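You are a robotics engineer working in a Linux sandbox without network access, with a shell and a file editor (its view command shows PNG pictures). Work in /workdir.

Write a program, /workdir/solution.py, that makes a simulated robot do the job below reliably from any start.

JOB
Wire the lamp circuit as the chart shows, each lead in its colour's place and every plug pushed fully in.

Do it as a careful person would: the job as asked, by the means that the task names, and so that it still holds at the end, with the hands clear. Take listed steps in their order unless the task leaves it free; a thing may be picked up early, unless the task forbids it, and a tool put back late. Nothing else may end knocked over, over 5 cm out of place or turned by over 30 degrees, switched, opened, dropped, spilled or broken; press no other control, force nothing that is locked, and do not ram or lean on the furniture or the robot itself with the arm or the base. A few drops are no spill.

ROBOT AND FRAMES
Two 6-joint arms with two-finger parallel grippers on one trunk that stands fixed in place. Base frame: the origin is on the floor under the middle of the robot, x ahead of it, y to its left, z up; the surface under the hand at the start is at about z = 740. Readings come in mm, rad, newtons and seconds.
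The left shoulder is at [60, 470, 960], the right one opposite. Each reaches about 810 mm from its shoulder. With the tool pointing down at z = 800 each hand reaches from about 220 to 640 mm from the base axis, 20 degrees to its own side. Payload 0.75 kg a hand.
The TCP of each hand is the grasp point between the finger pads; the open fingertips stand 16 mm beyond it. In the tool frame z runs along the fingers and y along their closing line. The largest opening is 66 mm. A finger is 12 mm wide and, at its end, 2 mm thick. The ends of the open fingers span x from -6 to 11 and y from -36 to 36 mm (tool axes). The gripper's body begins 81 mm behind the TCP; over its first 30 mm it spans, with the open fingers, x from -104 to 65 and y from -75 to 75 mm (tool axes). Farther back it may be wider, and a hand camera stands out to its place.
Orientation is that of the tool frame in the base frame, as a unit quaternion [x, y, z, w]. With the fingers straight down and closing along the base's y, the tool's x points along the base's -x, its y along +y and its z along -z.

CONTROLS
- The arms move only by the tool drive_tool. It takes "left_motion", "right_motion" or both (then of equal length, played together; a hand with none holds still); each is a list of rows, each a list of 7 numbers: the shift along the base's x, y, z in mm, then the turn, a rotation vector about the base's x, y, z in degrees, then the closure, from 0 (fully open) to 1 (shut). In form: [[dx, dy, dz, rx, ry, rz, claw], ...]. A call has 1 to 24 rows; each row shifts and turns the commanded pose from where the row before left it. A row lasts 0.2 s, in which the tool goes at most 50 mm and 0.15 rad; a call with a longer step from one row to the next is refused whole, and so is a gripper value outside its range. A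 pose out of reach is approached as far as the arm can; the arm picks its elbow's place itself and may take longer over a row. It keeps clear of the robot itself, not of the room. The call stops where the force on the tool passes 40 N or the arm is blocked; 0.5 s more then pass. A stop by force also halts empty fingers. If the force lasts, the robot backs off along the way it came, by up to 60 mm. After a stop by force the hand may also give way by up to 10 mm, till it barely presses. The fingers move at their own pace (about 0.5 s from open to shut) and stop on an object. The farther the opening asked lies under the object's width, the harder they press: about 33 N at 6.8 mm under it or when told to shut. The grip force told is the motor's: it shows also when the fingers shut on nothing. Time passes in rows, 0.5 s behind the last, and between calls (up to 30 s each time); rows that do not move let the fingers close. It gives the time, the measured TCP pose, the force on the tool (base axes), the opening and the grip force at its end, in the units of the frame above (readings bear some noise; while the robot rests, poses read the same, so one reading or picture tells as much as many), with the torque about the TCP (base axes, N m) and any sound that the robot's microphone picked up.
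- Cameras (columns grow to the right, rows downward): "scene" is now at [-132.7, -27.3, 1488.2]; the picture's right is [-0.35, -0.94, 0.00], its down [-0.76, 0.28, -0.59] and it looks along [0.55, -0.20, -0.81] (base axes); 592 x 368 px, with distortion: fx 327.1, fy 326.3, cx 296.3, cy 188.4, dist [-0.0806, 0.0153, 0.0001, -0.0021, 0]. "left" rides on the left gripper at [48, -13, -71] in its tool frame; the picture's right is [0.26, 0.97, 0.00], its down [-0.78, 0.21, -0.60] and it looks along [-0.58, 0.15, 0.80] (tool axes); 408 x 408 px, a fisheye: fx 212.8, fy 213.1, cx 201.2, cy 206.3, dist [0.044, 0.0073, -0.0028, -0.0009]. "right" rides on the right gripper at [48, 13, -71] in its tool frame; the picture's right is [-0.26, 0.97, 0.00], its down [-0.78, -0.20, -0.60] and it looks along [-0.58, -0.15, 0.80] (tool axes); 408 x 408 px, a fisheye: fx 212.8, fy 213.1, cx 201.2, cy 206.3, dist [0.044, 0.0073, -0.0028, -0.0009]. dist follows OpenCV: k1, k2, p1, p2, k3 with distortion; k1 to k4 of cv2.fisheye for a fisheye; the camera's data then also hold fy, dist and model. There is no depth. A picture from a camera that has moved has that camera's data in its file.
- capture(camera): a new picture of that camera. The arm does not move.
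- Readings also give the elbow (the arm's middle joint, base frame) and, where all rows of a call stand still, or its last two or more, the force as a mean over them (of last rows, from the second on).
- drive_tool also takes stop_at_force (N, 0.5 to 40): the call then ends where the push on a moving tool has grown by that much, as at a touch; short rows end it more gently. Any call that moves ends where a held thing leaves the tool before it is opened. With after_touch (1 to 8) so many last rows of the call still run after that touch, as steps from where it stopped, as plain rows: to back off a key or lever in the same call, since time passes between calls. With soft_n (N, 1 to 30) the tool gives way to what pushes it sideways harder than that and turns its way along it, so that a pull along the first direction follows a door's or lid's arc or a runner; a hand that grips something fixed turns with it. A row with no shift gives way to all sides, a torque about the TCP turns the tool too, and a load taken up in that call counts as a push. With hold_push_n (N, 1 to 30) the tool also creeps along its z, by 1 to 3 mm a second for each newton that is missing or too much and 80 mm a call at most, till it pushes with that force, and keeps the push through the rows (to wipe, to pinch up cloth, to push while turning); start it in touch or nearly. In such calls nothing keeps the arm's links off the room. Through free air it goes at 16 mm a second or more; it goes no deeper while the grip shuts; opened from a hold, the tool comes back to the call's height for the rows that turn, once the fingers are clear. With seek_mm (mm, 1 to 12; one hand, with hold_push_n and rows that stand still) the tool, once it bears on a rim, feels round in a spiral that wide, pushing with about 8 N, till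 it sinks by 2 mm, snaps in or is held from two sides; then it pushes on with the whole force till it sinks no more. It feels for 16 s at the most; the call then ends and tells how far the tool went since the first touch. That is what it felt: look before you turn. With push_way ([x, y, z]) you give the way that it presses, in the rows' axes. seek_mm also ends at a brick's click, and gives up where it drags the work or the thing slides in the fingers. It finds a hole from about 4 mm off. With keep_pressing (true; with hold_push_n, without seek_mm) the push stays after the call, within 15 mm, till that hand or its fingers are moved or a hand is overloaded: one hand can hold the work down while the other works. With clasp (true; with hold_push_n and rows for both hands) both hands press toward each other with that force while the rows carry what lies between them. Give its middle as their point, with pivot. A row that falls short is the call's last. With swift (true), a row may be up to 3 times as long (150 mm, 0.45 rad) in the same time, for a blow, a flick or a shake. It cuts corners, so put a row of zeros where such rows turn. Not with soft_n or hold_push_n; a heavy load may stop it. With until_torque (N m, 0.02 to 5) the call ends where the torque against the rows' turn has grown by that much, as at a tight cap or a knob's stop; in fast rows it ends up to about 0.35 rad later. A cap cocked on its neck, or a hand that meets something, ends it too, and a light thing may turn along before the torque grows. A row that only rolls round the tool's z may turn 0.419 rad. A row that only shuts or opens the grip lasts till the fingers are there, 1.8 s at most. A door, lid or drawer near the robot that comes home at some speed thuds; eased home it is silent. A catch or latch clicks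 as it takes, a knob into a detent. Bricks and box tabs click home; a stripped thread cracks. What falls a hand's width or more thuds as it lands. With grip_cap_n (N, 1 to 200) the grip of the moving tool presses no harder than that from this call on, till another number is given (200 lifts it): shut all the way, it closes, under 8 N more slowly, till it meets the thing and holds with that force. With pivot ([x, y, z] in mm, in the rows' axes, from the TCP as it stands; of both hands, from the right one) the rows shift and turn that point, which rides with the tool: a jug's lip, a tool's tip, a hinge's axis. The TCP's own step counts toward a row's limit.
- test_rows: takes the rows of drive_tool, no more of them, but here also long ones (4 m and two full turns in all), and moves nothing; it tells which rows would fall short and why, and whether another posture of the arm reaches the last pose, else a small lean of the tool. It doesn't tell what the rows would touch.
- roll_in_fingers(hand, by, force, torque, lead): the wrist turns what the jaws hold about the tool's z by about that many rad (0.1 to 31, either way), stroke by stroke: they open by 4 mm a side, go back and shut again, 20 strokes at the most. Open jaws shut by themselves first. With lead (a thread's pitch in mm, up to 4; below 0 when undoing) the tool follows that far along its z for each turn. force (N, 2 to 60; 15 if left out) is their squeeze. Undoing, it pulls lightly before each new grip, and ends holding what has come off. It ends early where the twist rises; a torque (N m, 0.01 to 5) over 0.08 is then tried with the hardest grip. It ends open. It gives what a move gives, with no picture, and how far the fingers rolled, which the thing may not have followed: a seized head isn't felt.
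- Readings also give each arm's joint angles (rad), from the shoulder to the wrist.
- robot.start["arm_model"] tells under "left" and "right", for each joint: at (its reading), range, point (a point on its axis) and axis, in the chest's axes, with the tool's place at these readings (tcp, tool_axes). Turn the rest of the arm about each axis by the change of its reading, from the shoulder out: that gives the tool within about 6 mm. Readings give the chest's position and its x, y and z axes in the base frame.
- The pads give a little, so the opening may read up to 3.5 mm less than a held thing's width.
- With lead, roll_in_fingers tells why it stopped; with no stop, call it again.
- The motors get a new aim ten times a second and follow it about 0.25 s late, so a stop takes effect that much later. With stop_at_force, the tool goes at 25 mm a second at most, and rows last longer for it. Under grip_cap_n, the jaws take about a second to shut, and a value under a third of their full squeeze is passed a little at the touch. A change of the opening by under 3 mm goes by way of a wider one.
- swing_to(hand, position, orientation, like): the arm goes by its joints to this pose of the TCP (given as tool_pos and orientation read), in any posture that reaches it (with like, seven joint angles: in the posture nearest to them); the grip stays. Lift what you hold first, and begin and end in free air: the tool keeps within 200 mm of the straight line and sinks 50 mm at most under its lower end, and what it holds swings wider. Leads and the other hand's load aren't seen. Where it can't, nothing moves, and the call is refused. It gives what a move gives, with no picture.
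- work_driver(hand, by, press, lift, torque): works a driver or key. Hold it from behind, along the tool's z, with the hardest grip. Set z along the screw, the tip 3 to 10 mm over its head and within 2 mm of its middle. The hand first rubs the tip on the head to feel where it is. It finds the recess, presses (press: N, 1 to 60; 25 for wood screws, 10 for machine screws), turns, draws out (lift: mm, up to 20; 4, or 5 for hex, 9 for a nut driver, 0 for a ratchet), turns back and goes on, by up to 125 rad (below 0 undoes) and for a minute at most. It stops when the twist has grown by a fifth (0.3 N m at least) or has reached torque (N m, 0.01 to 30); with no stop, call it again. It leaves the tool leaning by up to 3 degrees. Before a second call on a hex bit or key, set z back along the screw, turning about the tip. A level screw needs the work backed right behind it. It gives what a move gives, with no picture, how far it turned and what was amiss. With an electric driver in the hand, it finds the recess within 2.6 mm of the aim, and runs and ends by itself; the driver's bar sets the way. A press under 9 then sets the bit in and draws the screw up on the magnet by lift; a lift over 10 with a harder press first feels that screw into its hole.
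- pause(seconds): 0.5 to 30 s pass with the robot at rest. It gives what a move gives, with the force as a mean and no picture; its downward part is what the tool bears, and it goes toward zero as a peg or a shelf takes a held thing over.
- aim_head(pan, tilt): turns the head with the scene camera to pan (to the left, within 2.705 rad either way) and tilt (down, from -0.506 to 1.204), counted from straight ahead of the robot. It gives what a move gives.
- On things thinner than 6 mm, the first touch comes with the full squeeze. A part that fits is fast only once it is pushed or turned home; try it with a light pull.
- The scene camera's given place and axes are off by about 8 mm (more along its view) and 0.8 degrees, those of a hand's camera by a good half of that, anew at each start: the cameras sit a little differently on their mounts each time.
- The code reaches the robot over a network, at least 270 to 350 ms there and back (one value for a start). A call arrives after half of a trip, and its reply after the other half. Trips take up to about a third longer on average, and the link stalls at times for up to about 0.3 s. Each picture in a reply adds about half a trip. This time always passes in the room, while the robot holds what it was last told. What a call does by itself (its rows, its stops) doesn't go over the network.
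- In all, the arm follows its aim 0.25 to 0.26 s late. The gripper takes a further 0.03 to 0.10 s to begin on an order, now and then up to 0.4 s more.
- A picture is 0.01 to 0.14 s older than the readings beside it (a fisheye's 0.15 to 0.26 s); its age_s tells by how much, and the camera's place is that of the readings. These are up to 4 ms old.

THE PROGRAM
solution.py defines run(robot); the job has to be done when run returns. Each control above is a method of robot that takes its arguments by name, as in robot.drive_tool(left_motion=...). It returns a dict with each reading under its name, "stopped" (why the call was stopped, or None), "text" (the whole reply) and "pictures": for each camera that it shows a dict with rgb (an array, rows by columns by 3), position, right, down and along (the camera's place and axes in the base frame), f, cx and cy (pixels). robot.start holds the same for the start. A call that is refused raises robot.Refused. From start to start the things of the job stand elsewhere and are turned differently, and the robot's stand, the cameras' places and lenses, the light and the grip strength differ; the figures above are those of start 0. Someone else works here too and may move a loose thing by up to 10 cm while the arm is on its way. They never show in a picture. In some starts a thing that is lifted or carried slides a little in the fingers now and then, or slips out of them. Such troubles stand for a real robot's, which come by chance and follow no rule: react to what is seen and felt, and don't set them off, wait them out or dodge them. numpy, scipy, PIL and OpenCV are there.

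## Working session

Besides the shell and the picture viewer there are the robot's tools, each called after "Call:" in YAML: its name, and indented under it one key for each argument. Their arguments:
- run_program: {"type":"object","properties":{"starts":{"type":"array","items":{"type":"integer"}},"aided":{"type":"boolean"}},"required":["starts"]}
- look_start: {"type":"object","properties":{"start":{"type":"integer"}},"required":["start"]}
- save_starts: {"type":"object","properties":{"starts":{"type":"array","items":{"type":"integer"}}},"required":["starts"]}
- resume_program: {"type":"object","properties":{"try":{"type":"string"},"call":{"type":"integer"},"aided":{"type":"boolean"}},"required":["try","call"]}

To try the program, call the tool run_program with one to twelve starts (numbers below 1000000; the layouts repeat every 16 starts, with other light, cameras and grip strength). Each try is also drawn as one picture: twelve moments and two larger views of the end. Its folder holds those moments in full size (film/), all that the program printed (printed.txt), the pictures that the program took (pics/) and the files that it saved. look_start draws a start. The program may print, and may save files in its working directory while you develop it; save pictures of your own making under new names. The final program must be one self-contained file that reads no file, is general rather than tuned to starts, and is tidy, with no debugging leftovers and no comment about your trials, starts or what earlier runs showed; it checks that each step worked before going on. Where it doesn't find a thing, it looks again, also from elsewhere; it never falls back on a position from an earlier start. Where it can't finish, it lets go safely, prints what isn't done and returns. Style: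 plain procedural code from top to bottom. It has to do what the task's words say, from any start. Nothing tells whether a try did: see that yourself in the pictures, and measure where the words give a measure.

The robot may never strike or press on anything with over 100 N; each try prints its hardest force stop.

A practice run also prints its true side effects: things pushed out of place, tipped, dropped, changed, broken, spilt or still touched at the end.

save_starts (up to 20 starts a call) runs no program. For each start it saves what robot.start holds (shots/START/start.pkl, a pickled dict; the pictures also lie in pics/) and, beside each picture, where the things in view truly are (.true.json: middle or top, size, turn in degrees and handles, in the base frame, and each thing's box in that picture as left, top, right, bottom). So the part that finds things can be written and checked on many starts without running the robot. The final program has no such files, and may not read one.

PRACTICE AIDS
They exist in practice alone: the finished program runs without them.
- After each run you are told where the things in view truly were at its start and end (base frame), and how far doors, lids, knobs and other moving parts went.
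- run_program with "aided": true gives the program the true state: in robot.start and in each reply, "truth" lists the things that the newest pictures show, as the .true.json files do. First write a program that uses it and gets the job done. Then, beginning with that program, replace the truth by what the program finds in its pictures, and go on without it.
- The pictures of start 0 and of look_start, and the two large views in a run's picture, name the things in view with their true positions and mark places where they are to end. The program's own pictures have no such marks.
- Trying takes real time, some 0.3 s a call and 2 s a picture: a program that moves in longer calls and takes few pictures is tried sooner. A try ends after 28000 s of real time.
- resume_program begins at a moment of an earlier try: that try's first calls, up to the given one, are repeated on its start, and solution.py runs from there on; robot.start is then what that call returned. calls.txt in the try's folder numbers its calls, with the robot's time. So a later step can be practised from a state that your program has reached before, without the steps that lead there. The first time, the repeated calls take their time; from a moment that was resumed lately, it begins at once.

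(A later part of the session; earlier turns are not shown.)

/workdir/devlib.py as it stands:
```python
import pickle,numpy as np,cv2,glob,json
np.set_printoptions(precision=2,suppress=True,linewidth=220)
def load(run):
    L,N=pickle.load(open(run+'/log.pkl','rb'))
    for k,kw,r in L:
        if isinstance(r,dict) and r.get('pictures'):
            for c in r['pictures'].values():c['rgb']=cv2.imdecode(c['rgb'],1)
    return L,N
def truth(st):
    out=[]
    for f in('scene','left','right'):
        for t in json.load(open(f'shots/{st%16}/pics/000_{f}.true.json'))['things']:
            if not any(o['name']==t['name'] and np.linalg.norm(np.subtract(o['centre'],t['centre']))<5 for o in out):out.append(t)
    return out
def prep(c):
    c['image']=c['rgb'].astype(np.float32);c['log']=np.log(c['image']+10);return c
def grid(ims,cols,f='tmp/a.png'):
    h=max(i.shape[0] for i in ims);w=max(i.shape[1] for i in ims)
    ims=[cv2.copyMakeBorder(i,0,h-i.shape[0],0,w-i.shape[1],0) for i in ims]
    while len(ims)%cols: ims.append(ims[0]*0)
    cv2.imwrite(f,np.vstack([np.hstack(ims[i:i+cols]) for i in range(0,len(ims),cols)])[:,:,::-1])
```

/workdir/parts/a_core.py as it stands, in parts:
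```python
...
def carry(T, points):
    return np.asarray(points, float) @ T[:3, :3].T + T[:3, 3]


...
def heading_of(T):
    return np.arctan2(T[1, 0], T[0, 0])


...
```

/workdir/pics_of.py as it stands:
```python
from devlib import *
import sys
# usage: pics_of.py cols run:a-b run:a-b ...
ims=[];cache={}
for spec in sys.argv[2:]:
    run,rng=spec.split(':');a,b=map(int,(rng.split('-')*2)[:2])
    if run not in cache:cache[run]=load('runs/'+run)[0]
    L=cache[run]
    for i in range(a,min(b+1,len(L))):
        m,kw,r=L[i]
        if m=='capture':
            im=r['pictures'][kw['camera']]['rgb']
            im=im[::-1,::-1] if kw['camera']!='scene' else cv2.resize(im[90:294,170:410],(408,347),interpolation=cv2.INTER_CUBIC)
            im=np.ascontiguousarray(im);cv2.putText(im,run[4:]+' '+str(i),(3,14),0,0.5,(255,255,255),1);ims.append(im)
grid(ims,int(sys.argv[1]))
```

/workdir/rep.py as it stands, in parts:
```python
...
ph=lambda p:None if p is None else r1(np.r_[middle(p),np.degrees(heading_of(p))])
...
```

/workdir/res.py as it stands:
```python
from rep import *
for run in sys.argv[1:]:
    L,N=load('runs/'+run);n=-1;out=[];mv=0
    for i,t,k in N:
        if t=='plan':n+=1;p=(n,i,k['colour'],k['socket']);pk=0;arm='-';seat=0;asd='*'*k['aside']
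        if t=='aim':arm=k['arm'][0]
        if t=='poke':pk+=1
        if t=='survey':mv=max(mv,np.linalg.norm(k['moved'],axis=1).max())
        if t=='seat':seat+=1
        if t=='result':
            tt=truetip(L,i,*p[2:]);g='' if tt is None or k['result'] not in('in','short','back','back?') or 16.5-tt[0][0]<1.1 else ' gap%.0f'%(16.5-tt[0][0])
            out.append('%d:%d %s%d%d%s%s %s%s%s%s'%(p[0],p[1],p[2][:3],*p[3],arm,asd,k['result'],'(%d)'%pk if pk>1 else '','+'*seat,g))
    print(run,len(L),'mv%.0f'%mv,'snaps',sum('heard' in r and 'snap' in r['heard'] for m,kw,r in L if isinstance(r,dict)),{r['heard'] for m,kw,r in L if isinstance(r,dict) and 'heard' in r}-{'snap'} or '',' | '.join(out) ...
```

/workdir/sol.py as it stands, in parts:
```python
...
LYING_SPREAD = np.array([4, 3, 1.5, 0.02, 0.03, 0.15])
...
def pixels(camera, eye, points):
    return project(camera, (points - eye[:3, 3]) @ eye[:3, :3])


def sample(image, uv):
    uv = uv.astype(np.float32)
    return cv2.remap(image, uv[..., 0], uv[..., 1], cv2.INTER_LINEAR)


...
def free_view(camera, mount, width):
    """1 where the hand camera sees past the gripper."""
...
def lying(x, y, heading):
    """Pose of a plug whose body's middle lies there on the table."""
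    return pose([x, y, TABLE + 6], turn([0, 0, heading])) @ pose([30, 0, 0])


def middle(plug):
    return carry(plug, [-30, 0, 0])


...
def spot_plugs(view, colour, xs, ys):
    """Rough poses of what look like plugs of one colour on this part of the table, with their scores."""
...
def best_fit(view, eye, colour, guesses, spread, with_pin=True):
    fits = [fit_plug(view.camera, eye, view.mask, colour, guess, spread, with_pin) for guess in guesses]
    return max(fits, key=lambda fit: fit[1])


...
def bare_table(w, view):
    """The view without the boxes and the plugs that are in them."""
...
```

Call:
run_program:
  starts: [1,2,3,5,8,9,10,11,12,13,14,15]
  aided: true

```text
start 1: the program ran to its end; ended at 599 s after 416 calls; force stops 0; side effects: none; picture: runs/016_start1/film.png
truly, at the start (base frame, mm): red test lead middle [305.0, 253.0, 743.0]; red banana plug middle [402.0, 307.0, 746.0], turned -107.0 degrees; red banana plug middle [355.0, 154.0, 746.0], turned -107.0 degrees; yellow test lead middle [270.0, 241.0, 742.0]; yellow banana plug middle [392.0, 357.0, 746.0], turned -95.0 degrees; yellow banana plug middle [368.0, 104.0, 746.0], turned -95.0 degrees; blue test lead middle [305.0, -104.0, 743.0]; blue banana plug middle [368.0, -12.0, 746.0], turned -80.0 degrees; blue banana plug middle [394.0, -170.0, 746.0], turned -80.0 degrees; black test lead middle [277.0, -22.0, 742.0]; black banana plug middle [435.0, 36.0, 746.0], turned -119.0 degrees; black banana plug middle [313.0, -187.0, 746.0], turned -119.0 degrees; switch box middle [544.0, 303.0, 780.0], turned -85.0 degrees; ammeter middle [545.0, 4.0, 802.0], turned -91.0 degrees; lamp box middle [548.0, -141.0, 800.0], turned -93.0 degrees; battery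 supply middle [550.0, 155.0, 795.0], turned -90.0 degrees
truly, at the end (base frame, mm): red test lead middle [395.0, 233.0, 771.0]; red banana plug middle [478.0, 286.0, 782.0], turned -90.0 degrees; red banana plug middle [477.0, 179.0, 782.0], turned -90.0 degrees; yellow test lead middle [378.0, 181.0, 756.0]; yellow banana plug middle [478.0, 330.0, 782.0], turned -90.0 degrees; yellow banana plug middle [477.0, 30.0, 782.0], turned -91.0 degrees; blue test lead middle [394.0, -67.0, 769.0]; blue banana plug middle [476.0, -18.0, 782.0], turned -92.0 degrees; blue banana plug middle [477.0, -121.0, 782.0], turned -90.0 degrees; black test lead middle [379.0, -17.0, 755.0]; black banana plug middle [478.0, 131.0, 782.0], turned -90.0 degrees; black banana plug middle [478.0, -165.0, 782.0], turned -90.0 degrees; red t-shirt middle [556.0, -469.0, 774.0]; switch box middle [551.0, 308.0, 780.0], turned -90.0 degrees; battery supply middle [550.0, 155.0, 795.0], turned -90.0 degrees
cpu 84

start 2: the program ran to its end; ended at 617 s after 400 calls; force stops 0; side effects: none; picture: runs/016_start2/film.png
truly, at the start (base frame, mm): red test lead middle [399.0, 180.0, 743.0]; red banana plug middle [482.0, 253.0, 746.0], turned -94.0 degrees; red banana plug middle [469.0, 94.0, 746.0], turned -94.0 degrees; yellow test lead middle [360.0, 173.0, 742.0]; yellow banana plug middle [457.0, 311.0, 746.0], turned -84.0 degrees; yellow banana plug middle [484.0, 58.0, 746.0], turned -84.0 degrees; blue test lead middle [379.0, -108.0, 743.0]; blue banana plug middle [476.0, -54.0, 746.0], turned -107.0 degrees; blue banana plug middle [429.0, -207.0, 746.0], turned -107.0 degrees; black test lead middle [334.0, -122.0, 742.0]; black banana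 plug middle [443.0, 6.0, 746.0], turned -89.0 degrees; black banana plug middle [447.0, -248.0, 746.0], turned -89.0 degrees; switch box middle [590.0, 254.0, 780.0], turned -87.0 degrees; battery supply middle [600.0, 105.0, 795.0], turned -90.0 degrees; ammeter middle [600.0, -50.0, 802.0], turned -90.0 degrees; lamp box middle [592.0, -190.0, 800.0], turned -91.0 degrees
truly, at the end (base frame, mm): red test lead middle [443.0, 185.0, 772.0]; red banana plug middle [525.0, 239.0, 782.0], turned -92.0 degrees; red banana plug middle [527.0, 129.0, 782.0], turned -90.0 degrees; yellow test lead middle [431.0, 129.0, 757.0]; yellow banana plug middle [527.0, 283.0, 782.0], turned -92.0 degrees; yellow banana plug middle [528.0, -26.0, 782.0], turned -90.0 degrees; blue test lead middle [444.0, -121.0, 770.0]; blue banana plug middle [528.0, -74.0, 782.0], turned -90.0 degrees; blue banana plug middle [527.0, -171.0, 782.0], turned -89.0 degrees; black test lead middle [429.0, -68.0, 755.0]; black banana plug middle [527.0, 81.0, 782.0], turned -90.0 degrees; black banana plug middle [528.0, -215.0, 782.0], turned -90.0 degrees; red t-shirt middle [606.0, -519.0, 774.0]; switch box middle [598.0, 258.0, 780.0], turned -92.0 degrees
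cpu 81

start 3: the program ran to its end; ended at 608 s after 425 calls; force stops 0; side effects: none; picture: runs/016_start3/film.png
truly, at the start (base frame, mm): red test lead middle [278.0, 92.0, 743.0]; red banana plug middle [367.0, 158.0, 746.0], turned -100.0 degrees; red banana plug middle [340.0, 0.0, 746.0], turned -100.0 degrees; yellow test lead middle [253.0, 68.0, 742.0]; yellow banana plug middle [348.0, 207.0, 746.0], turned -83.0 degrees; yellow banana plug middle [378.0, -45.0, 746.0], turned -83.0 degrees; blue test lead middle [288.0, -233.0, 743.0]; blue banana plug middle [367.0, -155.0, 746.0], turned -91.0 degrees; blue banana plug middle [363.0, -315.0, 746.0], turned -91.0 degrees; black test lead middle [261.0, -259.0, 742.0]; black banana plug middle [362.0, -123.0, 746.0], turned -86.0 degrees; black banana plug middle [381.0, -377.0, 746.0], turned -86.0 degrees; battery supply middle [500.0, 5.0, 795.0], turned -90.0 degrees; ammeter middle [493.0, -151.0, 802.0], turned -94.0 degrees; switch box middle [496.0, 155.0, 780.0], turned -92.0 degrees; lamp box middle [500.0, -292.0, 800.0], turned -90.0 degrees
truly, at the end (base frame, mm): red test lead middle [344.0, 80.0, 771.0]; red banana plug middle [428.0, 132.0, 782.0], turned -90.0 degrees; red banana plug middle [427.0, 29.0, 782.0], turned -90.0 degrees; yellow test lead middle [331.0, 27.0, 754.0]; yellow banana plug middle [428.0, 176.0, 782.0], turned -90.0 degrees; yellow banana plug middle [428.0, -132.0, 782.0], turned -91.0 degrees; blue test lead middle [343.0, -224.0, 772.0]; blue banana plug middle [427.0, -180.0, 782.0], turned -91.0 degrees; blue banana plug middle [428.0, -270.0, 782.0], turned -90.0 degrees; black test lead middle [329.0, -167.0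, 756.0]; black banana plug middle [428.0, -19.0, 782.0], turned -90.0 degrees; black banana plug middle [428.0, -314.0, 782.0], turned -90.0 degrees; lamp box middle [501.0, -292.0, 800.0], turned -90.0 degrees; red t-shirt middle [506.0, -619.0, 774.0]; ammeter middle [501.0, -156.0, 802.0], turned -90.0 degrees; switch box middle [501.0, 154.0, 780.0], turned -90.0 degrees
cpu 79

start 5: the program ran to its end; ended at 537 s after 363 calls; force stops 0; side effects: none; picture: runs/016_start5/film.png
truly, at the start (base frame, mm): red test lead middle [318.0, 212.0, 743.0]; red banana plug middle [396.0, 291.0, 746.0], turned -90.0 degrees; red banana plug middle [395.0, 131.0, 746.0], turned -90.0 degrees; yellow test lead middle [314.0, 215.0, 742.0]; yellow banana plug middle [417.0, 349.0, 746.0], turned -86.0 degrees; yellow banana plug middle [433.0, 95.0, 746.0], turned -86.0 degrees; blue test lead middle [333.0, -104.0, 743.0]; blue banana plug middle [393.0, -11.0, 746.0], turned -79.0 degrees; blue banana plug middle [424.0, -168.0, 746.0], turned -79.0 degrees; black test lead middle [274.0, -81.0, 742.0]; black banana plug middle [402.0, 28.0, 746.0], turned -98.0 degrees; black banana plug middle [365.0, -223.0, 746.0], turned -98.0 degrees; ammeter middle [550.0, 0.0, 802.0], turned -90.0 degrees; lamp box middle [537.0, -135.0, 800.0], turned -89.0 degrees; battery supply middle [550.0, 155.0, 795.0], turned -90.0 degrees; switch box middle [539.0, 297.0, 780.0], turned -89.0 degrees
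truly, at the end (base frame, mm): red test lead middle [391.0, 227.0, 770.0]; red banana plug middle [470.0, 277.0, 782.0], turned -91.0 degrees; red banana plug middle [478.0, 179.0, 782.0], turned -90.0 degrees; yellow test lead middle [375.0, 176.0, 755.0]; yellow banana plug middle [471.0, 321.0, 782.0], turned -90.0 degrees; yellow banana plug middle [478.0, 24.0, 782.0], turned -90.0 degrees; blue test lead middle [395.0, -69.0, 770.0]; blue banana plug middle [478.0, -24.0, 782.0], turned -90.0 degrees; blue banana plug middle [478.0, -118.0, 782.0], turned -90.0 degrees; black test lead middle [378.0, -16.0, 756.0]; black banana plug middle [477.0, 131.0, 782.0], turned -90.0 degrees; black banana plug middle [478.0, -161.0, 782.0], turned -90.0 degrees; red t-shirt middle [556.0, -469.0, 774.0]; switch box middle [543.0, 299.0, 780.0], turned -90.0 degrees
cpu 73

start 8: the program ran to its end; ended at 583 s after 402 calls; force stops 0; side effects: none; picture: runs/016_start8/film.png
truly, at the start (base frame, mm): red test lead middle [351.0, 202.0, 743.0]; red banana plug middle [411.0, 295.0, 746.0], turned -79.0 degrees; red banana plug middle [442.0, 138.0, 746.0], turned -79.0 degrees; yellow test lead middle [327.0, 188.0, 742.0]; yellow banana plug middle [410.0, 335.0, 746.0], turned -78.0 degrees; yellow banana plug middle [462.0, 86.0, 746.0], turned -78.0 degrees; blue test lead middle [368.0, -74.0, 743.0]; blue banana plug middle [455.0, -5.0, 746.0], turned -97.0 degrees; blue banana plug middle [434.0, -163.0, 746.0], turned -97.0 degrees; black test lead middle [314.0, -99.0, 742.0]; black banana plug middle [413.0, 38.0, 746.0], turned -85.0 degrees; black banana plug middle [436.0, -215.0, 746.0], turned -85.0 degrees;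 ammeter middle [588.0, 0.0, 802.0], turned -91.0 degrees; lamp box middle [600.0, -142.0, 800.0], turned -90.0 degrees; battery supply middle [600.0, 155.0, 795.0], turned -90.0 degrees; switch box middle [596.0, 297.0, 780.0], turned -85.0 degrees
truly, at the end (base frame, mm): red test lead middle [444.0, 232.0, 771.0]; red banana plug middle [526.0, 283.0, 782.0], turned -91.0 degrees; red banana plug middle [527.0, 179.0, 782.0], turned -90.0 degrees; yellow test lead middle [431.0, 174.0, 757.0]; yellow banana plug middle [527.0, 326.0, 782.0], turned -90.0 degrees; yellow banana plug middle [528.0, 21.0, 782.0], turned -90.0 degrees; blue test lead middle [445.0, -72.0, 769.0]; blue banana plug middle [528.0, -26.0, 782.0], turned -90.0 degrees; blue banana plug middle [528.0, -120.0, 782.0], turned -90.0 degrees; black test lead middle [429.0, -19.0, 781.0]; black banana plug middle [527.0, 131.0, 782.0], turned -90.0 degrees; black banana plug middle [528.0, -164.0, 782.0], turned -90.0 degrees; red t-shirt middle [606.0, -469.0, 774.0]; switch box middle [600.0, 304.0, 780.0], turned -91.0 degrees
cpu 74

start 9: the program ran to its end; ended at 579 s after 387 calls; force stops 0; side effects: none; picture: runs/016_start9/film.png
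truly, at the start (base frame, mm): red test lead middle [289.0, 265.0, 743.0]; red banana plug middle [339.0, 364.0, 746.0], turned -73.0 degrees; red banana plug middle [386.0, 211.0, 746.0], turned -73.0 degrees; yellow test lead middle [215.0, 277.0, 742.0]; yellow banana plug middle [321.0, 409.0, 746.0], turned -88.0 degrees; yellow banana plug middle [332.0, 155.0, 746.0], turned -87.0 degrees; blue test lead middle [212.0, -14.0, 743.0]; blue banana plug middle [283.0, 71.0, 746.0], turned -86.0 degrees; blue banana plug middle [294.0, -89.0, 746.0], turned -86.0 degrees; black test lead middle [215.0, -1.0, 742.0]; black banana plug middle [334.0, 118.0, 746.0], turned -94.0 degrees; black banana plug middle [317.0, -135.0, 746.0], turned -94.0 degrees; ammeter middle [493.0, 51.0, 802.0], turned -92.0 degrees; lamp box middle [495.0, -90.0, 800.0], turned -95.0 degrees; battery supply middle [500.0, 205.0, 795.0], turned -90.0 degrees; switch box middle [500.0, 347.0, 780.0], turned -90.0 degrees
truly, at the end (base frame, mm): red test lead middle [344.0, 276.0, 771.0]; red banana plug middle [428.0, 325.0, 782.0], turned -90.0 degrees; red banana plug middle [427.0, 229.0, 782.0], turned -90.0 degrees; yellow test lead middle [325.0, 223.0, 756.0]; yellow banana plug middle [428.0, 369.0, 782.0], turned -90.0 degrees; yellow banana plug middle [427.0, 77.0, 782.0], turned -92.0 degrees; blue test lead middle [341.0, -11.0, 770.0]; blue banana plug middle [424.0, 30.0, 782.0], turned -93.0 degrees; blue banana plug middle [426.0, -61.0, 782.0], turned -95.0 degrees; black test lead middle [323.0, 40.0, 755.0]; black banana plug middle [426.0, 181.0, 782.0], turned -90.0 degrees; black banana plug middle [422.0, -105.0, 782.0], turned -95.0 degrees; switch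 box middle [501.0, 347.0, 780.0], turned -90.0 degrees; red t-shirt middle [506.0, -419.0, 774.0]; battery supply middle [500.0, 205.0, 795.0], turned -90.0 degrees
cpu 77

start 10: the program ran to its end; ended at 551 s after 392 calls; force stops 0; side effects: none; picture: runs/016_start10/film.png
truly, at the start (base frame, mm): red test lead middle [381.0, 106.0, 743.0]; red banana plug middle [445.0, 196.0, 746.0], turned -81.0 degrees; red banana plug middle [469.0, 38.0, 746.0], turned -81.0 degrees; yellow test lead middle [348.0, 106.0, 742.0]; yellow banana plug middle [456.0, 235.0, 746.0], turned -89.0 degrees; yellow banana plug middle [463.0, -19.0, 746.0], turned -89.0 degrees; blue test lead middle [355.0, -171.0, 743.0]; blue banana plug middle [447.0, -110.0, 746.0], turned -103.0 degrees; blue banana plug middle [412.0, -266.0, 746.0], turned -103.0 degrees; black test lead middle [348.0, -189.0, 742.0]; black banana plug middle [467.0, -69.0, 746.0], turned -94.0 degrees; black banana plug middle [450.0, -322.0, 746.0], turned -94.0 degrees; switch box middle [597.0, 201.0, 780.0], turned -92.0 degrees; battery supply middle [600.0, 55.0, 795.0], turned -90.0 degrees; ammeter middle [585.0, -93.0, 802.0], turned -90.0 degrees; lamp box middle [600.0, -242.0, 800.0], turned -90.0 degrees
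truly, at the end (base frame, mm): red test lead middle [444.0, 128.0, 771.0]; red banana plug middle [528.0, 177.0, 782.0], turned -90.0 degrees; red banana plug middle [527.0, 79.0, 782.0], turned -90.0 degrees; yellow test lead middle [422.0, 75.0, 755.0]; yellow banana plug middle [528.0, 221.0, 782.0], turned -90.0 degrees; yellow banana plug middle [514.0, -73.0, 782.0], turned -88.0 degrees; blue test lead middle [438.0, -173.0, 772.0]; blue banana plug middle [516.0, -121.0, 782.0], turned -89.0 degrees; blue banana plug middle [528.0, -220.0, 782.0], turned -89.0 degrees; black test lead middle [426.0, -114.0, 759.0]; black banana plug middle [528.0, 31.0, 782.0], turned -90.0 degrees; black banana plug middle [528.0, -264.0, 782.0], turned -90.0 degrees; red t-shirt middle [606.0, -569.0, 774.0]; lamp box middle [601.0, -242.0, 800.0], turned -90.0 degrees
cpu 76

start 11: the program ran to its end; ended at 648 s after 392 calls; force stops 0; side effects: none; picture: runs/016_start11/film.png
truly, at the start (base frame, mm): red test lead middle [288.0, 239.0, 743.0]; red banana plug middle [360.0, 323.0, 746.0], turned -87.0 degrees; red banana plug middle [368.0, 163.0, 746.0], turned -87.0 degrees; yellow test lead middle [239.0, 261.0, 742.0]; yellow banana plug middle [360.0, 378.0, 746.0], turned -95.0 degrees; yellow banana plug middle [339.0, 125.0, 746.0], turned -95.0 degrees; blue test lead middle [237.0, 4.0, 743.0]; blue banana plug middle [314.0, 78.0, 746.0], turned -94.0 degrees; blue banana plug middle [314.0, -81.0, 746.0], turned -94.0 degrees; black test lead middle [255.0, -78.0, 743.0]; black banana plug middle [382.0, 34.0, 746.0], turned -97.0 degrees; black banana plug middle [350.0, -219.0, 746.0], turned -97.0 degrees;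 ammeter middle [499.0, -4.0, 802.0], turned -89.0 degrees; switch box middle [489.0, 302.0, 780.0], turned -86.0 degrees; battery supply middle [490.0, 161.0, 795.0], turned -87.0 degrees; lamp box middle [496.0, -154.0, 800.0], turned -96.0 degrees
truly, at the end (base frame, mm): red test lead middle [338.0, 228.0, 772.0]; red banana plug middle [427.0, 278.0, 782.0], turned -88.0 degrees; red banana plug middle [416.0, 181.0, 782.0], turned -87.0 degrees; yellow test lead middle [327.0, 169.0, 756.0]; yellow banana plug middle [424.0, 322.0, 782.0], turned -87.0 degrees; yellow banana plug middle [428.0, 20.0, 782.0], turned -90.0 degrees; blue test lead middle [344.0, -67.0, 767.0]; blue banana plug middle [428.0, -28.0, 782.0], turned -90.0 degrees; blue banana plug middle [426.0, -125.0, 782.0], turned -96.0 degrees; black test lead middle [318.0, -67.0, 756.0]; black banana plug middle [411.0, 53.0, 746.0], turned -98.0 degrees; black banana plug middle [421.0, -169.0, 782.0], turned -96.0 degrees; red t-shirt middle [506.0, -469.0, 774.0]; switch box middle [498.0, 303.0, 780.0], turned -88.0 degrees; battery supply middle [490.0, 161.0, 795.0], turned -87.0 degrees; lamp box middle [496.0, -154.0, 800.0], turned -96.0 degrees
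Not done: the black plug is not fully in the supply.
cpu 86

start 12: the program ran to its end; ended at 532 s after 369 calls; force stops 0; side effects: none; picture: runs/016_start12/film.png
truly, at the start (base frame, mm): red test lead middle [301.0, 259.0, 743.0]; red banana plug middle [374.0, 343.0, 746.0], turned -87.0 degrees; red banana plug middle [382.0, 183.0, 746.0], turned -87.0 degrees; yellow test lead middle [283.0, 249.0, 742.0]; yellow banana plug middle [391.0, 379.0, 746.0], turned -88.0 degrees; yellow banana plug middle [398.0, 125.0, 746.0], turned -88.0 degrees; blue test lead middle [327.0, -14.0, 743.0]; blue banana plug middle [392.0, 57.0, 746.0], turned -99.0 degrees; blue banana plug middle [417.0, -85.0, 746.0], turned -86.0 degrees; black test lead middle [305.0, -41.0, 742.0]; black banana plug middle [412.0, 92.0, 746.0], turned -82.0 degrees; black banana plug middle [425.0, -161.0, 746.0], turned -90.0 degrees; switch box middle [543.0, 345.0, 780.0], turned -86.0 degrees; ammeter middle [549.0, 45.0, 802.0], turned -91.0 degrees; battery supply middle [550.0, 205.0, 795.0], turned -90.0 degrees; lamp box middle [536.0, -93.0, 800.0], turned -88.0 degrees
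truly, at the end (base frame, mm): red test lead middle [394.0, 279.0, 772.0]; red banana plug middle [478.0, 328.0, 782.0], turned -90.0 degrees; red banana plug middle [477.0, 229.0, 782.0], turned -90.0 degrees; yellow test lead middle [379.0, 222.0, 756.0]; yellow banana plug middle [477.0, 372.0, 782.0], turned -90.0 degrees; yellow banana plug middle [477.0, 70.0, 782.0], turned -91.0 degrees; blue test lead middle [393.0, -32.0, 769.0]; blue banana plug middle [477.0, 22.0, 782.0], turned -91.0 degrees; blue banana plug middle [471.0, -83.0, 782.0], turned -84.0 degrees; black test lead middle [379.0, 24.0, 766.0]; black banana plug middle [478.0, 181.0, 782.0], turned -90.0 degrees; black banana plug middle [475.0, -126.0, 782.0], turned -85.0 degrees; switch box middle [551.0, 350.0, 780.0], turned -90.0 degrees; red t-shirt middle [556.0, -419.0, 774.0]; battery supply middle [550.0, 205.0, 795.0], turned -90.0 degrees
cpu 78

start 13: the program ran to its end; ended at 478 s after 340 calls; force stops 0; side effects: none; picture: runs/016_start13/film.png
truly, at the start (base frame, mm): red test lead middle [266.0, 144.0, 743.0]; red banana plug middle [371.0, 181.0, 746.0], turned -117.0 degrees; red banana plug middle [298.0, 38.0, 746.0], turned -117.0 degrees; yellow test lead middle [229.0, 120.0, 742.0]; yellow banana plug middle [337.0, 249.0, 746.0], turned -89.0 degrees; yellow banana plug middle [342.0, -5.0, 746.0], turned -89.0 degrees; blue test lead middle [294.0, -186.0, 743.0]; blue banana plug middle [353.0, -93.0, 746.0], turned -79.0 degrees; blue banana plug middle [385.0, -249.0, 746.0], turned -79.0 degrees; black test lead middle [263.0, -148.0, 742.0]; black banana plug middle [394.0, -41.0, 746.0], turned -100.0 degrees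; black banana plug middle [350.0, -292.0, 746.0], turned -100.0 degrees; battery supply middle [500.0, 55.0, 795.0], turned -90.0 degrees; switch box middle [486.0, 192.0, 780.0], turned -92.0 degrees; ammeter middle [500.0, -100.0, 802.0], turned -90.0 degrees; lamp box middle [500.0, -242.0, 800.0], turned -90.0 degrees
truly, at the end (base frame, mm): red test lead middle [338.0, 128.0, 771.0]; red banana plug middle [416.0, 177.0, 782.0], turned -95.0 degrees; red banana plug middle [427.0, 79.0, 782.0], turned -90.0 degrees; yellow test lead middle [325.0, 75.0, 756.0]; yellow banana plug middle [419.0, 221.0, 782.0], turned -94.0 degrees; yellow banana plug middle [428.0, -76.0, 782.0], turned -90.0 degrees; blue test lead middle [344.0, -171.0, 771.0]; blue banana plug middle [428.0, -124.0, 782.0], turned -90.0 degrees; blue banana plug middle [428.0, -220.0, 782.0], turned -90.0 degrees; black test lead middle [329.0, -119.0, 755.0]; black banana plug middle [427.0, 31.0, 782.0], turned -90.0 degrees; black banana plug middle [428.0, -264.0, 782.0], turned -90.0 degrees; red t-shirt middle [506.0, -569.0, 774.0]; lamp box middle [501.0, -242.0, 800.0], turned -90.0 degrees; switch box middle [490.0, 193.0, 780.0], turned -94.0 degrees
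cpu 63

start 14: the program ran to its end; ended at 641 s after 469 calls; force stops 0; side effects: none; picture: runs/016_start14/film.png
truly, at the start (base frame, mm): red test lead middle [318.0, 22.0, 745.0]; red banana plug middle [325.0, 124.0, 746.0], turned -54.0 degrees; red banana plug middle [429.0, 22.0, 746.0], turned -45.0 degrees; yellow test lead middle [323.0, 97.0, 742.0]; yellow banana plug middle [436.0, 221.0, 746.0], turned -91.0 degrees; yellow banana plug middle [430.0, -33.0, 746.0], turned -91.0 degrees; blue test lead middle [312.0, -244.0, 743.0]; blue banana plug middle [382.0, -162.0, 746.0], turned -85.0 degrees; blue banana plug middle [396.0, -321.0, 746.0], turned -85.0 degrees; black test lead middle [250.0, -161.0, 742.0]; black banana plug middle [400.0, -84.0, 746.0], turned -112.0 degrees; black banana plug middle [306.0, -320.0, 746.0], turned -112.0 degrees; ammeter middle [546.0, -147.0, 802.0], turned -88.0 degrees; lamp box middle [550.0, -292.0, 800.0], turned -90.0 degrees; battery supply middle [550.0, 5.0, 795.0], turned -90.0 degrees; switch box middle [550.0, 147.0, 780.0], turned -90.0 degrees
truly, at the end (base frame, mm): red test lead middle [394.0, 77.0, 771.0]; red banana plug middle [478.0, 125.0, 782.0], turned -90.0 degrees; red banana plug middle [477.0, 29.0, 782.0], turned -90.0 degrees; yellow test lead middle [376.0, 22.0, 756.0]; yellow banana plug middle [478.0, 169.0, 782.0], turned -90.0 degrees; yellow banana plug middle [473.0, -125.0, 782.0], turned -88.0 degrees; blue test lead middle [392.0, -216.0, 773.0]; blue banana plug middle [474.0, -172.0, 782.0], turned -89.0 degrees; blue banana plug middle [478.0, -270.0, 782.0], turned -90.0 degrees; black test lead middle [378.0, -167.0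, 756.0]; black banana plug middle [477.0, -19.0, 782.0], turned -90.0 degrees; black banana plug middle [478.0, -314.0, 782.0], turned -90.0 degrees; lamp box middle [551.0, -292.0, 800.0], turned -90.0 degrees; red t-shirt middle [556.0, -619.0, 774.0]; ammeter middle [547.0, -146.0, 802.0], turned -88.0 degrees; switch box middle [551.0, 147.0, 780.0], turned -90.0 degrees
cpu 80

start 15: the program ran to its end; ended at 903 s after 667 calls; force stops 2, the hardest at 40 N; side effects: none; picture: runs/016_start15/film.png
truly, at the start (base frame, mm): red test lead middle [257.0, 80.0, 743.0]; red banana plug middle [356.0, 129.0, 746.0], turned -110.0 degrees; red banana plug middle [302.0, -21.0, 746.0], turned -110.0 degrees; yellow test lead middle [222.0, 82.0, 742.0]; yellow banana plug middle [356.0, 185.0, 746.0], turned -101.0 degrees; yellow banana plug middle [306.0, -65.0, 746.0], turned -101.0 degrees; blue test lead middle [280.0, -242.0, 743.0]; blue banana plug middle [361.0, -167.0, 746.0], turned -94.0 degrees; blue banana plug middle [351.0, -326.0, 746.0], turned -94.0 degrees; black test lead middle [210.0, -236.0, 742.0]; black banana plug middle [334.0, -121.0, 746.0], turned -96.0 degrees; black banana plug middle [307.0, -374.0, 746.0], turned -96.0 degrees; battery supply middle [500.0, 5.0, 795.0], turned -90.0 degrees; ammeter middle [493.0, -148.0, 802.0], turned -95.0 degrees; switch box middle [500.0, 147.0, 780.0], turned -90.0 degrees; lamp box middle [494.0, -299.0, 800.0], turned -96.0 degrees
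truly, at the end (base frame, mm): red test lead middle [344.0, 77.0, 772.0]; red banana plug middle [428.0, 125.0, 782.0], turned -90.0 degrees; red banana plug middle [428.0, 29.0, 782.0], turned -90.0 degrees; yellow test lead middle [325.0, 30.0, 756.0]; yellow banana plug middle [428.0, 169.0, 782.0], turned -90.0 degrees; yellow banana plug middle [425.0, -121.0, 782.0], turned -94.0 degrees; blue test lead middle [341.0, -216.0, 771.0]; blue banana plug middle [423.0, -169.0, 782.0], turned -94.0 degrees; blue banana plug middle [425.0, -273.0, 782.0], turned -94.0 degrees; black test lead middle [324.0, -164.0, 757.0]; black banana plug middle [427.0, -19.0, 782.0], turned -90.0 degrees; black banana plug middle [421.0, -317.0, 782.0], turned -94.0 degrees; lamp box middle [496.0, -300.0, 800.0], turned -94.0 degrees; red t-shirt middle [506.0, -619.0, 774.0]; ammeter middle [497.0, -150.0, 802.0], turned -94.0 degrees; switch box middle [501.0, 147.0, 780.0], turned -90.0 degrees
cpu 122
```

```bash
cd /workdir; cp -r parts parts_016; python3 res.py $(cd runs; ls -d 016_*)
```

```text
016_start1 417 mv15 snaps 8  0:36 red01l in | 1:71 red10l moved | 2:91 blu21r in | 3:128 blu30r in | 4:163 yel00l in | 5:200 bla31r in | 6:235 red10l in(2) | 7:289 yel20l* moved | 8:307 bla11l in(3) | 9:381 yel20l in
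016_start10 393 mv8 snaps 8  0:36 red01l in | 1:74 red10l in(2) | 2:132 blu21r in(2) | 3:190 blu30r in | 4:226 yel00l in | 5:267 bla11r in(2) | 6:320 yel20r in | 7:356 bla31r in
016_start11 393 mv7 snaps 7  0:34 red01l in | 1:72 red10l in(2) | 2:126 blu21l in | 3:166 blu30r in | 4:200 yel00l in | 5:235 bla31r in | 6:270 yel20l in | 7:307 bla11l no way | 8:312 bla11l no way | 9:317 bla11l* no way | 10:322 bla11l no way | 11:327 bla11l no way | 12:332 bla11l* no way | 13:337 bla11l no way | 14:342 bla11l no way | 15:347 bla11l* no way | 16:352 bla11l no way | 17:357 bla11l no way | 18:362 bla11l* no way | 19:367 bla11l no way | 20:372 bla11l no way | 21:377 bla11l* no way | 22:382 bla11l no way | 23:387 bla11l no way
016_start12 370 mv10 snaps 8  0:32 red01l in | 1:74 red10l in(2) | 2:130 blu21l in | 3:165 blu30r in | 4:201 yel00l in | 5:244 bla31r in | 6:279 yel20l* moved | 7:297 bla11l in | 8:333 yel20l in
016_start13 341 mv9 snaps 8  0:36 red01l in | 1:73 red10l in | 2:107 blu21r in | 3:142 blu30r in | 4:177 yel00l in | 5:213 bla31r in | 6:248 yel20r in | 7:285 bla11l in(2)
016_start14 470 mv8 snaps 8  0:36 red01l in | 1:75 red10l no way | 2:80 blu21r in | 3:116 blu30r in | 4:153 yel00l in | 5:190 bla31r in(2) | 6:243 red10l in(7) | 7:395 yel20r in | 8:433 bla11r in
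016_start15 668 mv4 snaps 8  0:38 red01l in | 1:76 red10r in | 2:111 blu21r in | 3:146 blu30r in | 4:185 yel00l missed(8) | 5:339 bla31r in | 6:375 yel00l in(3)+ | 7:457 yel20r* moved | 8:476 bla11r moved | 9:499 yel20r moved | 10:520 yel20r in(2) | 11:575 bla11r missed | 12:614 bla11r* moved | 13:633 bla11r in
016_start2 401 mv9 snaps 8  0:40 red01l in | 1:75 red10l in | 2:110 blu21r in | 3:146 blu30r in | 4:184 yel00l in | 5:225 bla31r in(2) | 6:283 yel20l* moved | 7:307 bla11l moved | 8:328 yel20l in | 9:365 bla11l in
016_start3 426 mv6 snaps 8  0:32 red01l in | 1:70 red10l in(5) | 2:188 blu21r in | 3:225 blu30r in | 4:263 yel00l in | 5:299 bla31r in | 6:334 yel20r* moved | 7:353 bla11r in | 8:390 yel20r in
016_start5 364 mv7 snaps 8  0:34 red01l in | 1:69 red10l in | 2:104 blu21r in | 3:141 blu30r in(2)+ | 4:209 yel00l in | 5:247 bla31r in | 6:290 bla11l in | 7:326 yel20l in
016_start8 403 mv6 snaps 8  0:34 red01l in | 1:75 red10l in | 2:112 blu21r in(2) | 3:170 blu30r in | 4:205 yel00l in+ | 5:257 bla11l in | 6:293 yel20l missed | 7:319 bla31r in | 8:354 yel20l in+
016_start9 388 mv4 snaps 8  0:36 red01l in | 1:73 red10l in(3) | 2:144 blu21l no way | 3:149 blu30r in | 4:186 yel00l in | 5:226 bla31r in | 6:261 blu21r in | 7:298 yel20l* moved | 8:317 bla11l in | 9:352 yel20l in
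```

```bash
cd /workdir; python3 rep.py 016_start11 7 8 | cut -c1-170; python3 pics_of.py 4 016_start11:126 016_start11:166 016_start11:235 016_start11:270 016_start11:307-314
```

```text
== 7 307 black (1, 1) False [416.5, 54.8, 746.0, -10.0]
 aim left ((30, np.float64(35.0)), None)
  look 309 [(1, 1)] [433.4, 135.9] true tip [  4.4 -85.3 -36. ] yaw -11 box [490.0, 161.0, 3.0]
 hover None []
  result 309 {'result': 'no way'}
 survey 312 [2.5, -0.8, -4.5, -2.7, 0.6, 0.8, -0.6, 4.1]
== 8 312 black (1, 1) False [416.5, 54.8, 746.0, -10.0]
 aim left ((30, np.float64(35.0)), None)
  look 314 [(1, 1)] [433.4, 136.0] true tip [  4.4 -85.3 -36. ] yaw -11 box [490.0, 161.0, 3.0]
 hover None []
  result 314 {'result': 'no way'}
 survey 317 [2.5, -0.8, -4.6, -2.8, 0.6, 0.8, -0.6, 4.1]
```

View /workdir/tmp/a.png

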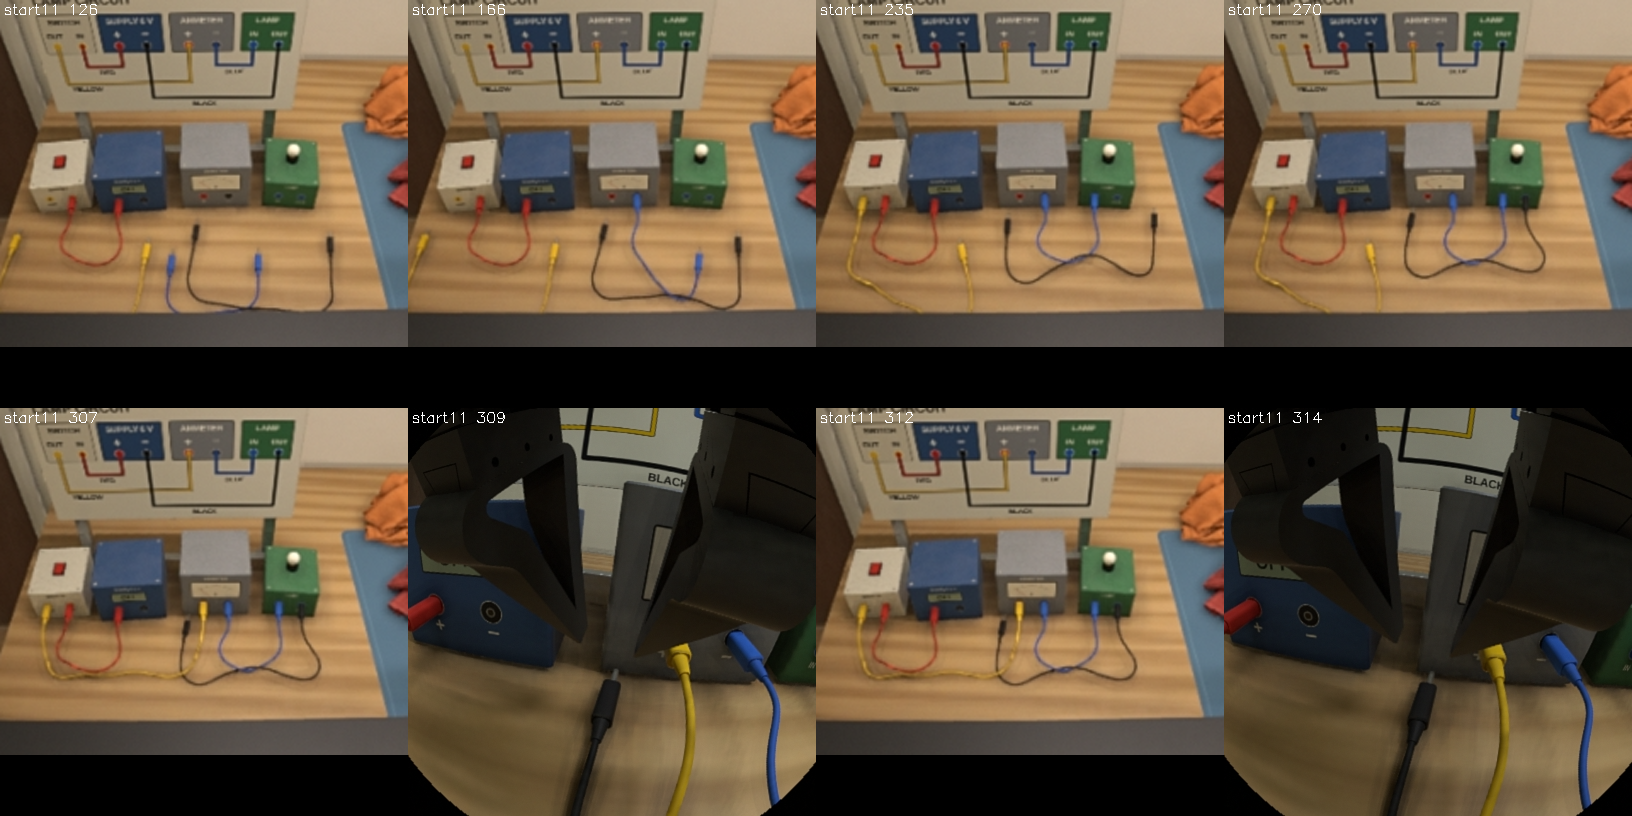

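```bash
cd /workdir; cat > an32.py <<'E'
from rep import *
def view_at(L,N,i):
    k=[k for j,t,k in N if j==i and t=='look'][0]
    cam=prep(L[i][2]['pictures'][k['arm']]);w=SimpleNamespace(state=k['state'],seated=k['seated'])
    v=SimpleNamespace(camera=cam,eye=k['eye'],mask=free_view(cam,k['mount'],k['width']))
    return w,v,k
if __name__=='__main__':
  for spec in sys.argv[1:]:
    run,i,col=spec.split(':');L,N=load('runs/'+run);w,v,k=view_at(L,N,int(i));view=bare_table(w,v)
    for guess, score in spot_plugs(view, col, view.eye[0, 3] + [-130, 210], view.eye[1, 3] + [-190, 190]):
        guesses = guess, lying(*middle(guess)[:2], heading_of(guess) + np.pi)
        plug, share = best_fit(view, view.eye, col, guesses, LYING_SPREAD)
        axis = pixels(view.camera, view.eye, carry(plug, np.linspace([-12, 0, 0], [-55, 0, 0], 8)))
        print(spec,ph(guess),'%.2f'%score,ph(plug),'%.2f'%share,sample(view.mask, axis[None]))
E
python3 an32.py 016_start11:309:black; python3 rep.py 016_start14 1 | cut -c1-150;  python3 rep.py 016_start9 2 | cut -c1-150; python3 rep.py 016_start8 6 | cut -c1-150; python3 rep.py 016_start15 11 | cut -c1-150
```

```text
016_start11:309:black [414.5, 54.4, 746.0, -10.0] 1.26 [415.1, 54.6, 744.9, -7.1] 0.99 [[0. 1. 1. 1. 1. 1. 1. 1.]]
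016_start11:309:black [522.5, 78.4, 746.0, 10.0] 0.91 [522.5, 78.4, 746.0, 10.0] 0.00 [[1. 1. 1. 1. 1. 1. 1. 1.]]
016_start11:309:black [362.0, 61.9, 746.0, 170.0] 0.86 [365.7, 60.5, 741.1, 173.8] 0.43 [[0. 1. 1. 1. 1. 1. 1. 1.]]
016_start11:309:black [459.5, 73.9, 746.0, -180.0] 0.79 [459.0, 74.1, 746.0, 179.4] 0.10 [[1. 1. 1. 1. 1. 1. 1. 1.]]
== 1 75 red (1, 0) False [418.0, 22.6, 746.0, 30.0]
 aim left ((20, np.float64(36.0)), None)
  look 77 [] [480.1, 29.6] true tip [-32.5   6.8 -36. ] yaw 30 box [550.0, 5.0, 0.0]
 hover None []
  result 77 {'result': 'no way'}
 survey 80 [-1.8, 3.7, -2.2, 2.1, 2.4, -2.1, 1.8, -6.6]
== 2 144 blue (2, 1) False [280.0, 73.3, 746.0, 0.0]
 aim left None
  look 146 [(2, 0), (1, 1), (2, 1)] [429.8, 30.1] true tip [-121.2   39.7  -36. ] yaw 6 box [493.0, 51.0, -2.0]
 hover [280.2, 72.7, 744.5, 3.6] [0.0, 0.0, 0.0, 0.0]
  result 146 {'result': 'no way'}
 survey 149 [3.5, 1.4, -0.7, -0.9, 0.4, 0.9, -0.4, -2.9]
== 6 293 yellow (2, 0) False [464.5, 87.7, 746.0, 10.0]
 aim left ((25, np.float64(35.0)), None)
  look 295 [] [543.5, 22.2] true tip [-46.3  72.  -36. ] yaw 9 box [599.0, -3.0, 1.0]
 hover [467.5, 88.6, 743.1, 9.2] [0.0, 0.0, 0.0, 0.0]
 way left (25, np.float64(35.0)) None
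 down [-1.4, 2.0, -0.1] [0.4, -0.1, 0.5] [-5.5, 5.8, 2.2]
 down [0.3, -0.0, -0.2] [0.4, -0.1, 0.6] [-5.3, 5.4, 2.1]
  look 298 [] [543.5, 22.2] 
 fit 0.65 [468.9, 89.4, 741.9, 9.4] [0.0, 0.0, 0.0, 0.0]
 down [0.9, 0.7, -0.4] [0.5, -0.1, 0.7] [-4.2, 5.4, 2.8]
 down [0.3, -0.5, 1.2] [0.4, -0.2, 0.5] [-5.3, 6.0, 4.6]
 down [0.4, -0.9, 1.2] [0.0, 0.0, 0.0] [-8.2, 7.5, 7.9]
  look 302 [] [543.5, 22.2] 
 shut 11.0 [-26.0, 0.0, 25.4]
  look 305 [(3, 1)] [543.4, 22.1] true tip [-70.2  -2.8  18. ] yaw -3 box [599.0, -3.0, 1.0]
 held 0.56 [1.6, 0.8, 0.8] [0.0, -6.0, 1.5]
  stage 305 {'askew': 6.45, 'step': -4.0, 'seen': False}
  look 307 [(2, 0), (3, 1)] [543.3, 22.0] true tip [-76.1   2.8  16. ] yaw -4 box [599.0, -3.0, 1.0]
 held 0.54 [1.5, 0.1, -0.1] [0.2, -6.2, -0.6]
  stage 307 {'askew': 5.99, 'step': -6.0, 'seen': True}
  look 309 [(2, 0), (3, 1)] [543.4, 21.9] true tip [-74.2  -3.2  22. ] yaw -4 box [599.0, -3.0, 1.0]
 held 0.63 [1.1, 0.1, 0.3] [0.1, -6.2, -0.5]
  stage 309 {'askew': 6.79, 'step': -6.0, 'seen': True}
  lay 311 {'e': [1.76, 0.02, 9.05], 'f': [-2.3, 3.2, 1.1], 'width': 11.0}
  lay 312 {'e': [1.71, 0.12, 3.07], 'f': [0.3, 0.4, 1.9], 'width': 11.0}
  lay 313 {'e': [1.03, 1.41, -1.62], 'f': [2.3, -2.3, 2.4], 'width': 11.0}
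  look 316 [] [543.4, 21.9] true tip [-47.1  71.  -36. ] yaw 7 box [599.0, -3.0, 1.0]
  result 316 {'result': 'missed'}
 survey 319 [4.1, 2.4, -3.4, -0.7, 0.0, 0.7, -0.0, -2.6]
== 11 575 black (1, 1) False [388.0, -38.4, 746.0, 10.0]
 aim right ((20, np.float64(36.0)), None)
  look 577 [(1, 1)] [446.2, -17.2] true tip [-33.1 -13.9 -36. ] yaw 12 box [500.0, 5.0, 0.0]
 hover [385.7, -38.2, 743.4, 11.9] [0.0, 0.0, 0.0, 0.0]
 way right (20, np.float64(36.0)) None
 down [-4.5, -0.9, -1.3] [-0.7, 0.3, -1.3] [-3.0, -5.8, 1.8]
 down [-2.8, -0.5, -1.4] [-0.8, 0.4, -1.3] [-3.7, -6.4, 2.7]
  look 580 [(1, 1)] [446.3, -17.1] 
 fit 0.98 [386.0, -38.2, 743.8, 11.7] [0.0, 0.0, 0.0, 0.0]
 down [-1.3, -0.5, -0.8] [-0.8, 0.4, -1.2] [-4.4, -6.4, 2.0]
 down [-0.5, -0.0, 1.0] [-0.7, 0.4, -1.1] [-3.6, -6.7, 3.0]
 down [-0.2, 0.3, 0.8] [0.0, 0.0, 0.0] [-5.3, -7.6, 9.1]
  look 584 [(1, 1)] [446.3, -17.1] 
 shut 10.8 [-30.0, 0.0, 22.8]
  look 587 [(1, 1)] [446.4, -17.1] true tip [-71.5   7.   13. ] yaw 0 box [500.0, 5.0, 0.0]
 held 0.64 [-1.3, -1.0, -4.0] [-0.7, -2.2, -1.7]
  stage 587 {'askew': 2.77, 'step': 4.0, 'seen': True}
 run 50 [-2.1, -3.4, -4.6] [-5.0, -7.9, 1.8] 
 run 35 [-0.7, 0.8, -0.5] [-4.9, -8.8, 0.5] 
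  look 590 [(1, 1)] [446.3, -17.2] true tip [-36.5   8.5   4. ] yaw -1 box [500.0, 5.0, 0.0]
 held 0.63 [0.6, 0.6, 0.6] [0.4, -6.1, 1.2]
 run 24 [1.1, 0.6, 0.1] [-5.8, -8.3, 1.6] 
  look 592 [] [446.3, -17.2] true tip [-23.5   5.5   4. ] yaw -1 box [500.0, 5.0, 0.0]
 held 0.62 [0.5, 0.6, 0.7] [0.4, -6.3, 1.2]
 run 14 [-1.0, -0.5, -1.3] [-4.3, -8.4, 1.8] 
  look 594 [] [446.3, -17.2] true tip [-15.5   1.5   1. ] yaw -1 box [500.0, 5.0, 0.0]
 held 0.62 [0.3, 0.9, 1.8] [0.4, -7.7, 1.5]
 run 8 [-0.6, 0.9, -0.5] [-4.9, -8.3, 1.0] 
  look 596 [] [446.3, -17.2] true tip [-9.5  1.5 -1. ] yaw -1 box [500.0, 5.0, 0.0]
 held 0.64 [0.1, 0.1, 1.8] [0.5, -4.9, 0.5]
 run 3 [0.6, 0.6, 1.1] [-6.4, -8.2, 0.7] 
 run -2 [-1.5, 0.1, -0.6] [-5.5, -8.5, 1.7] [-1.0, -10.0, -0.3]
  look 599 [] [446.3, -17.2] true tip [-0.5 -0.5 -6. ] yaw -1 box [500.0, 5.0, 0.0]
 push d2.9 f2.6 [2.3, 1.2, -0.6] [-2.6, -0.5, 0.3] 
 push d3.3 f5.5 [2.8, 2.8, -0.9] [-5.5, -1.7, 0.0] 
 push d3.6 f9.0 [3.2, 3.5, -1.1] [-9.0, 0.2, 1.1] 
  poke 603 {'at': [-0.05, -2.0], 'went_in': False}
  lay 606 {'e': [-0.81, 1.32, 11.98], 'f': [3.7, 5.2, -0.8], 'width': 10.8}
  lay 607 {'e': [1.55, 2.87, 9.2], 'f': [0.4, 1.1, 1.2], 'width': 10.8}
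  lay 608 {'e': [1.06, -0.67, 1.76], 'f': [0.5, 1.1, 2.5], 'width': 10.8}
  look 611 [(1, 1)] [446.2, -17.2] true tip [-29.7 -17.4 -36. ] yaw 7 box [500.0, 5.0, 0.0]
  result 611 {'result': 'missed'}
 survey 614 [-1.2, -3.3, -2.2, -0.1, 1.7, 3.1, 1.2, 0.1]
```

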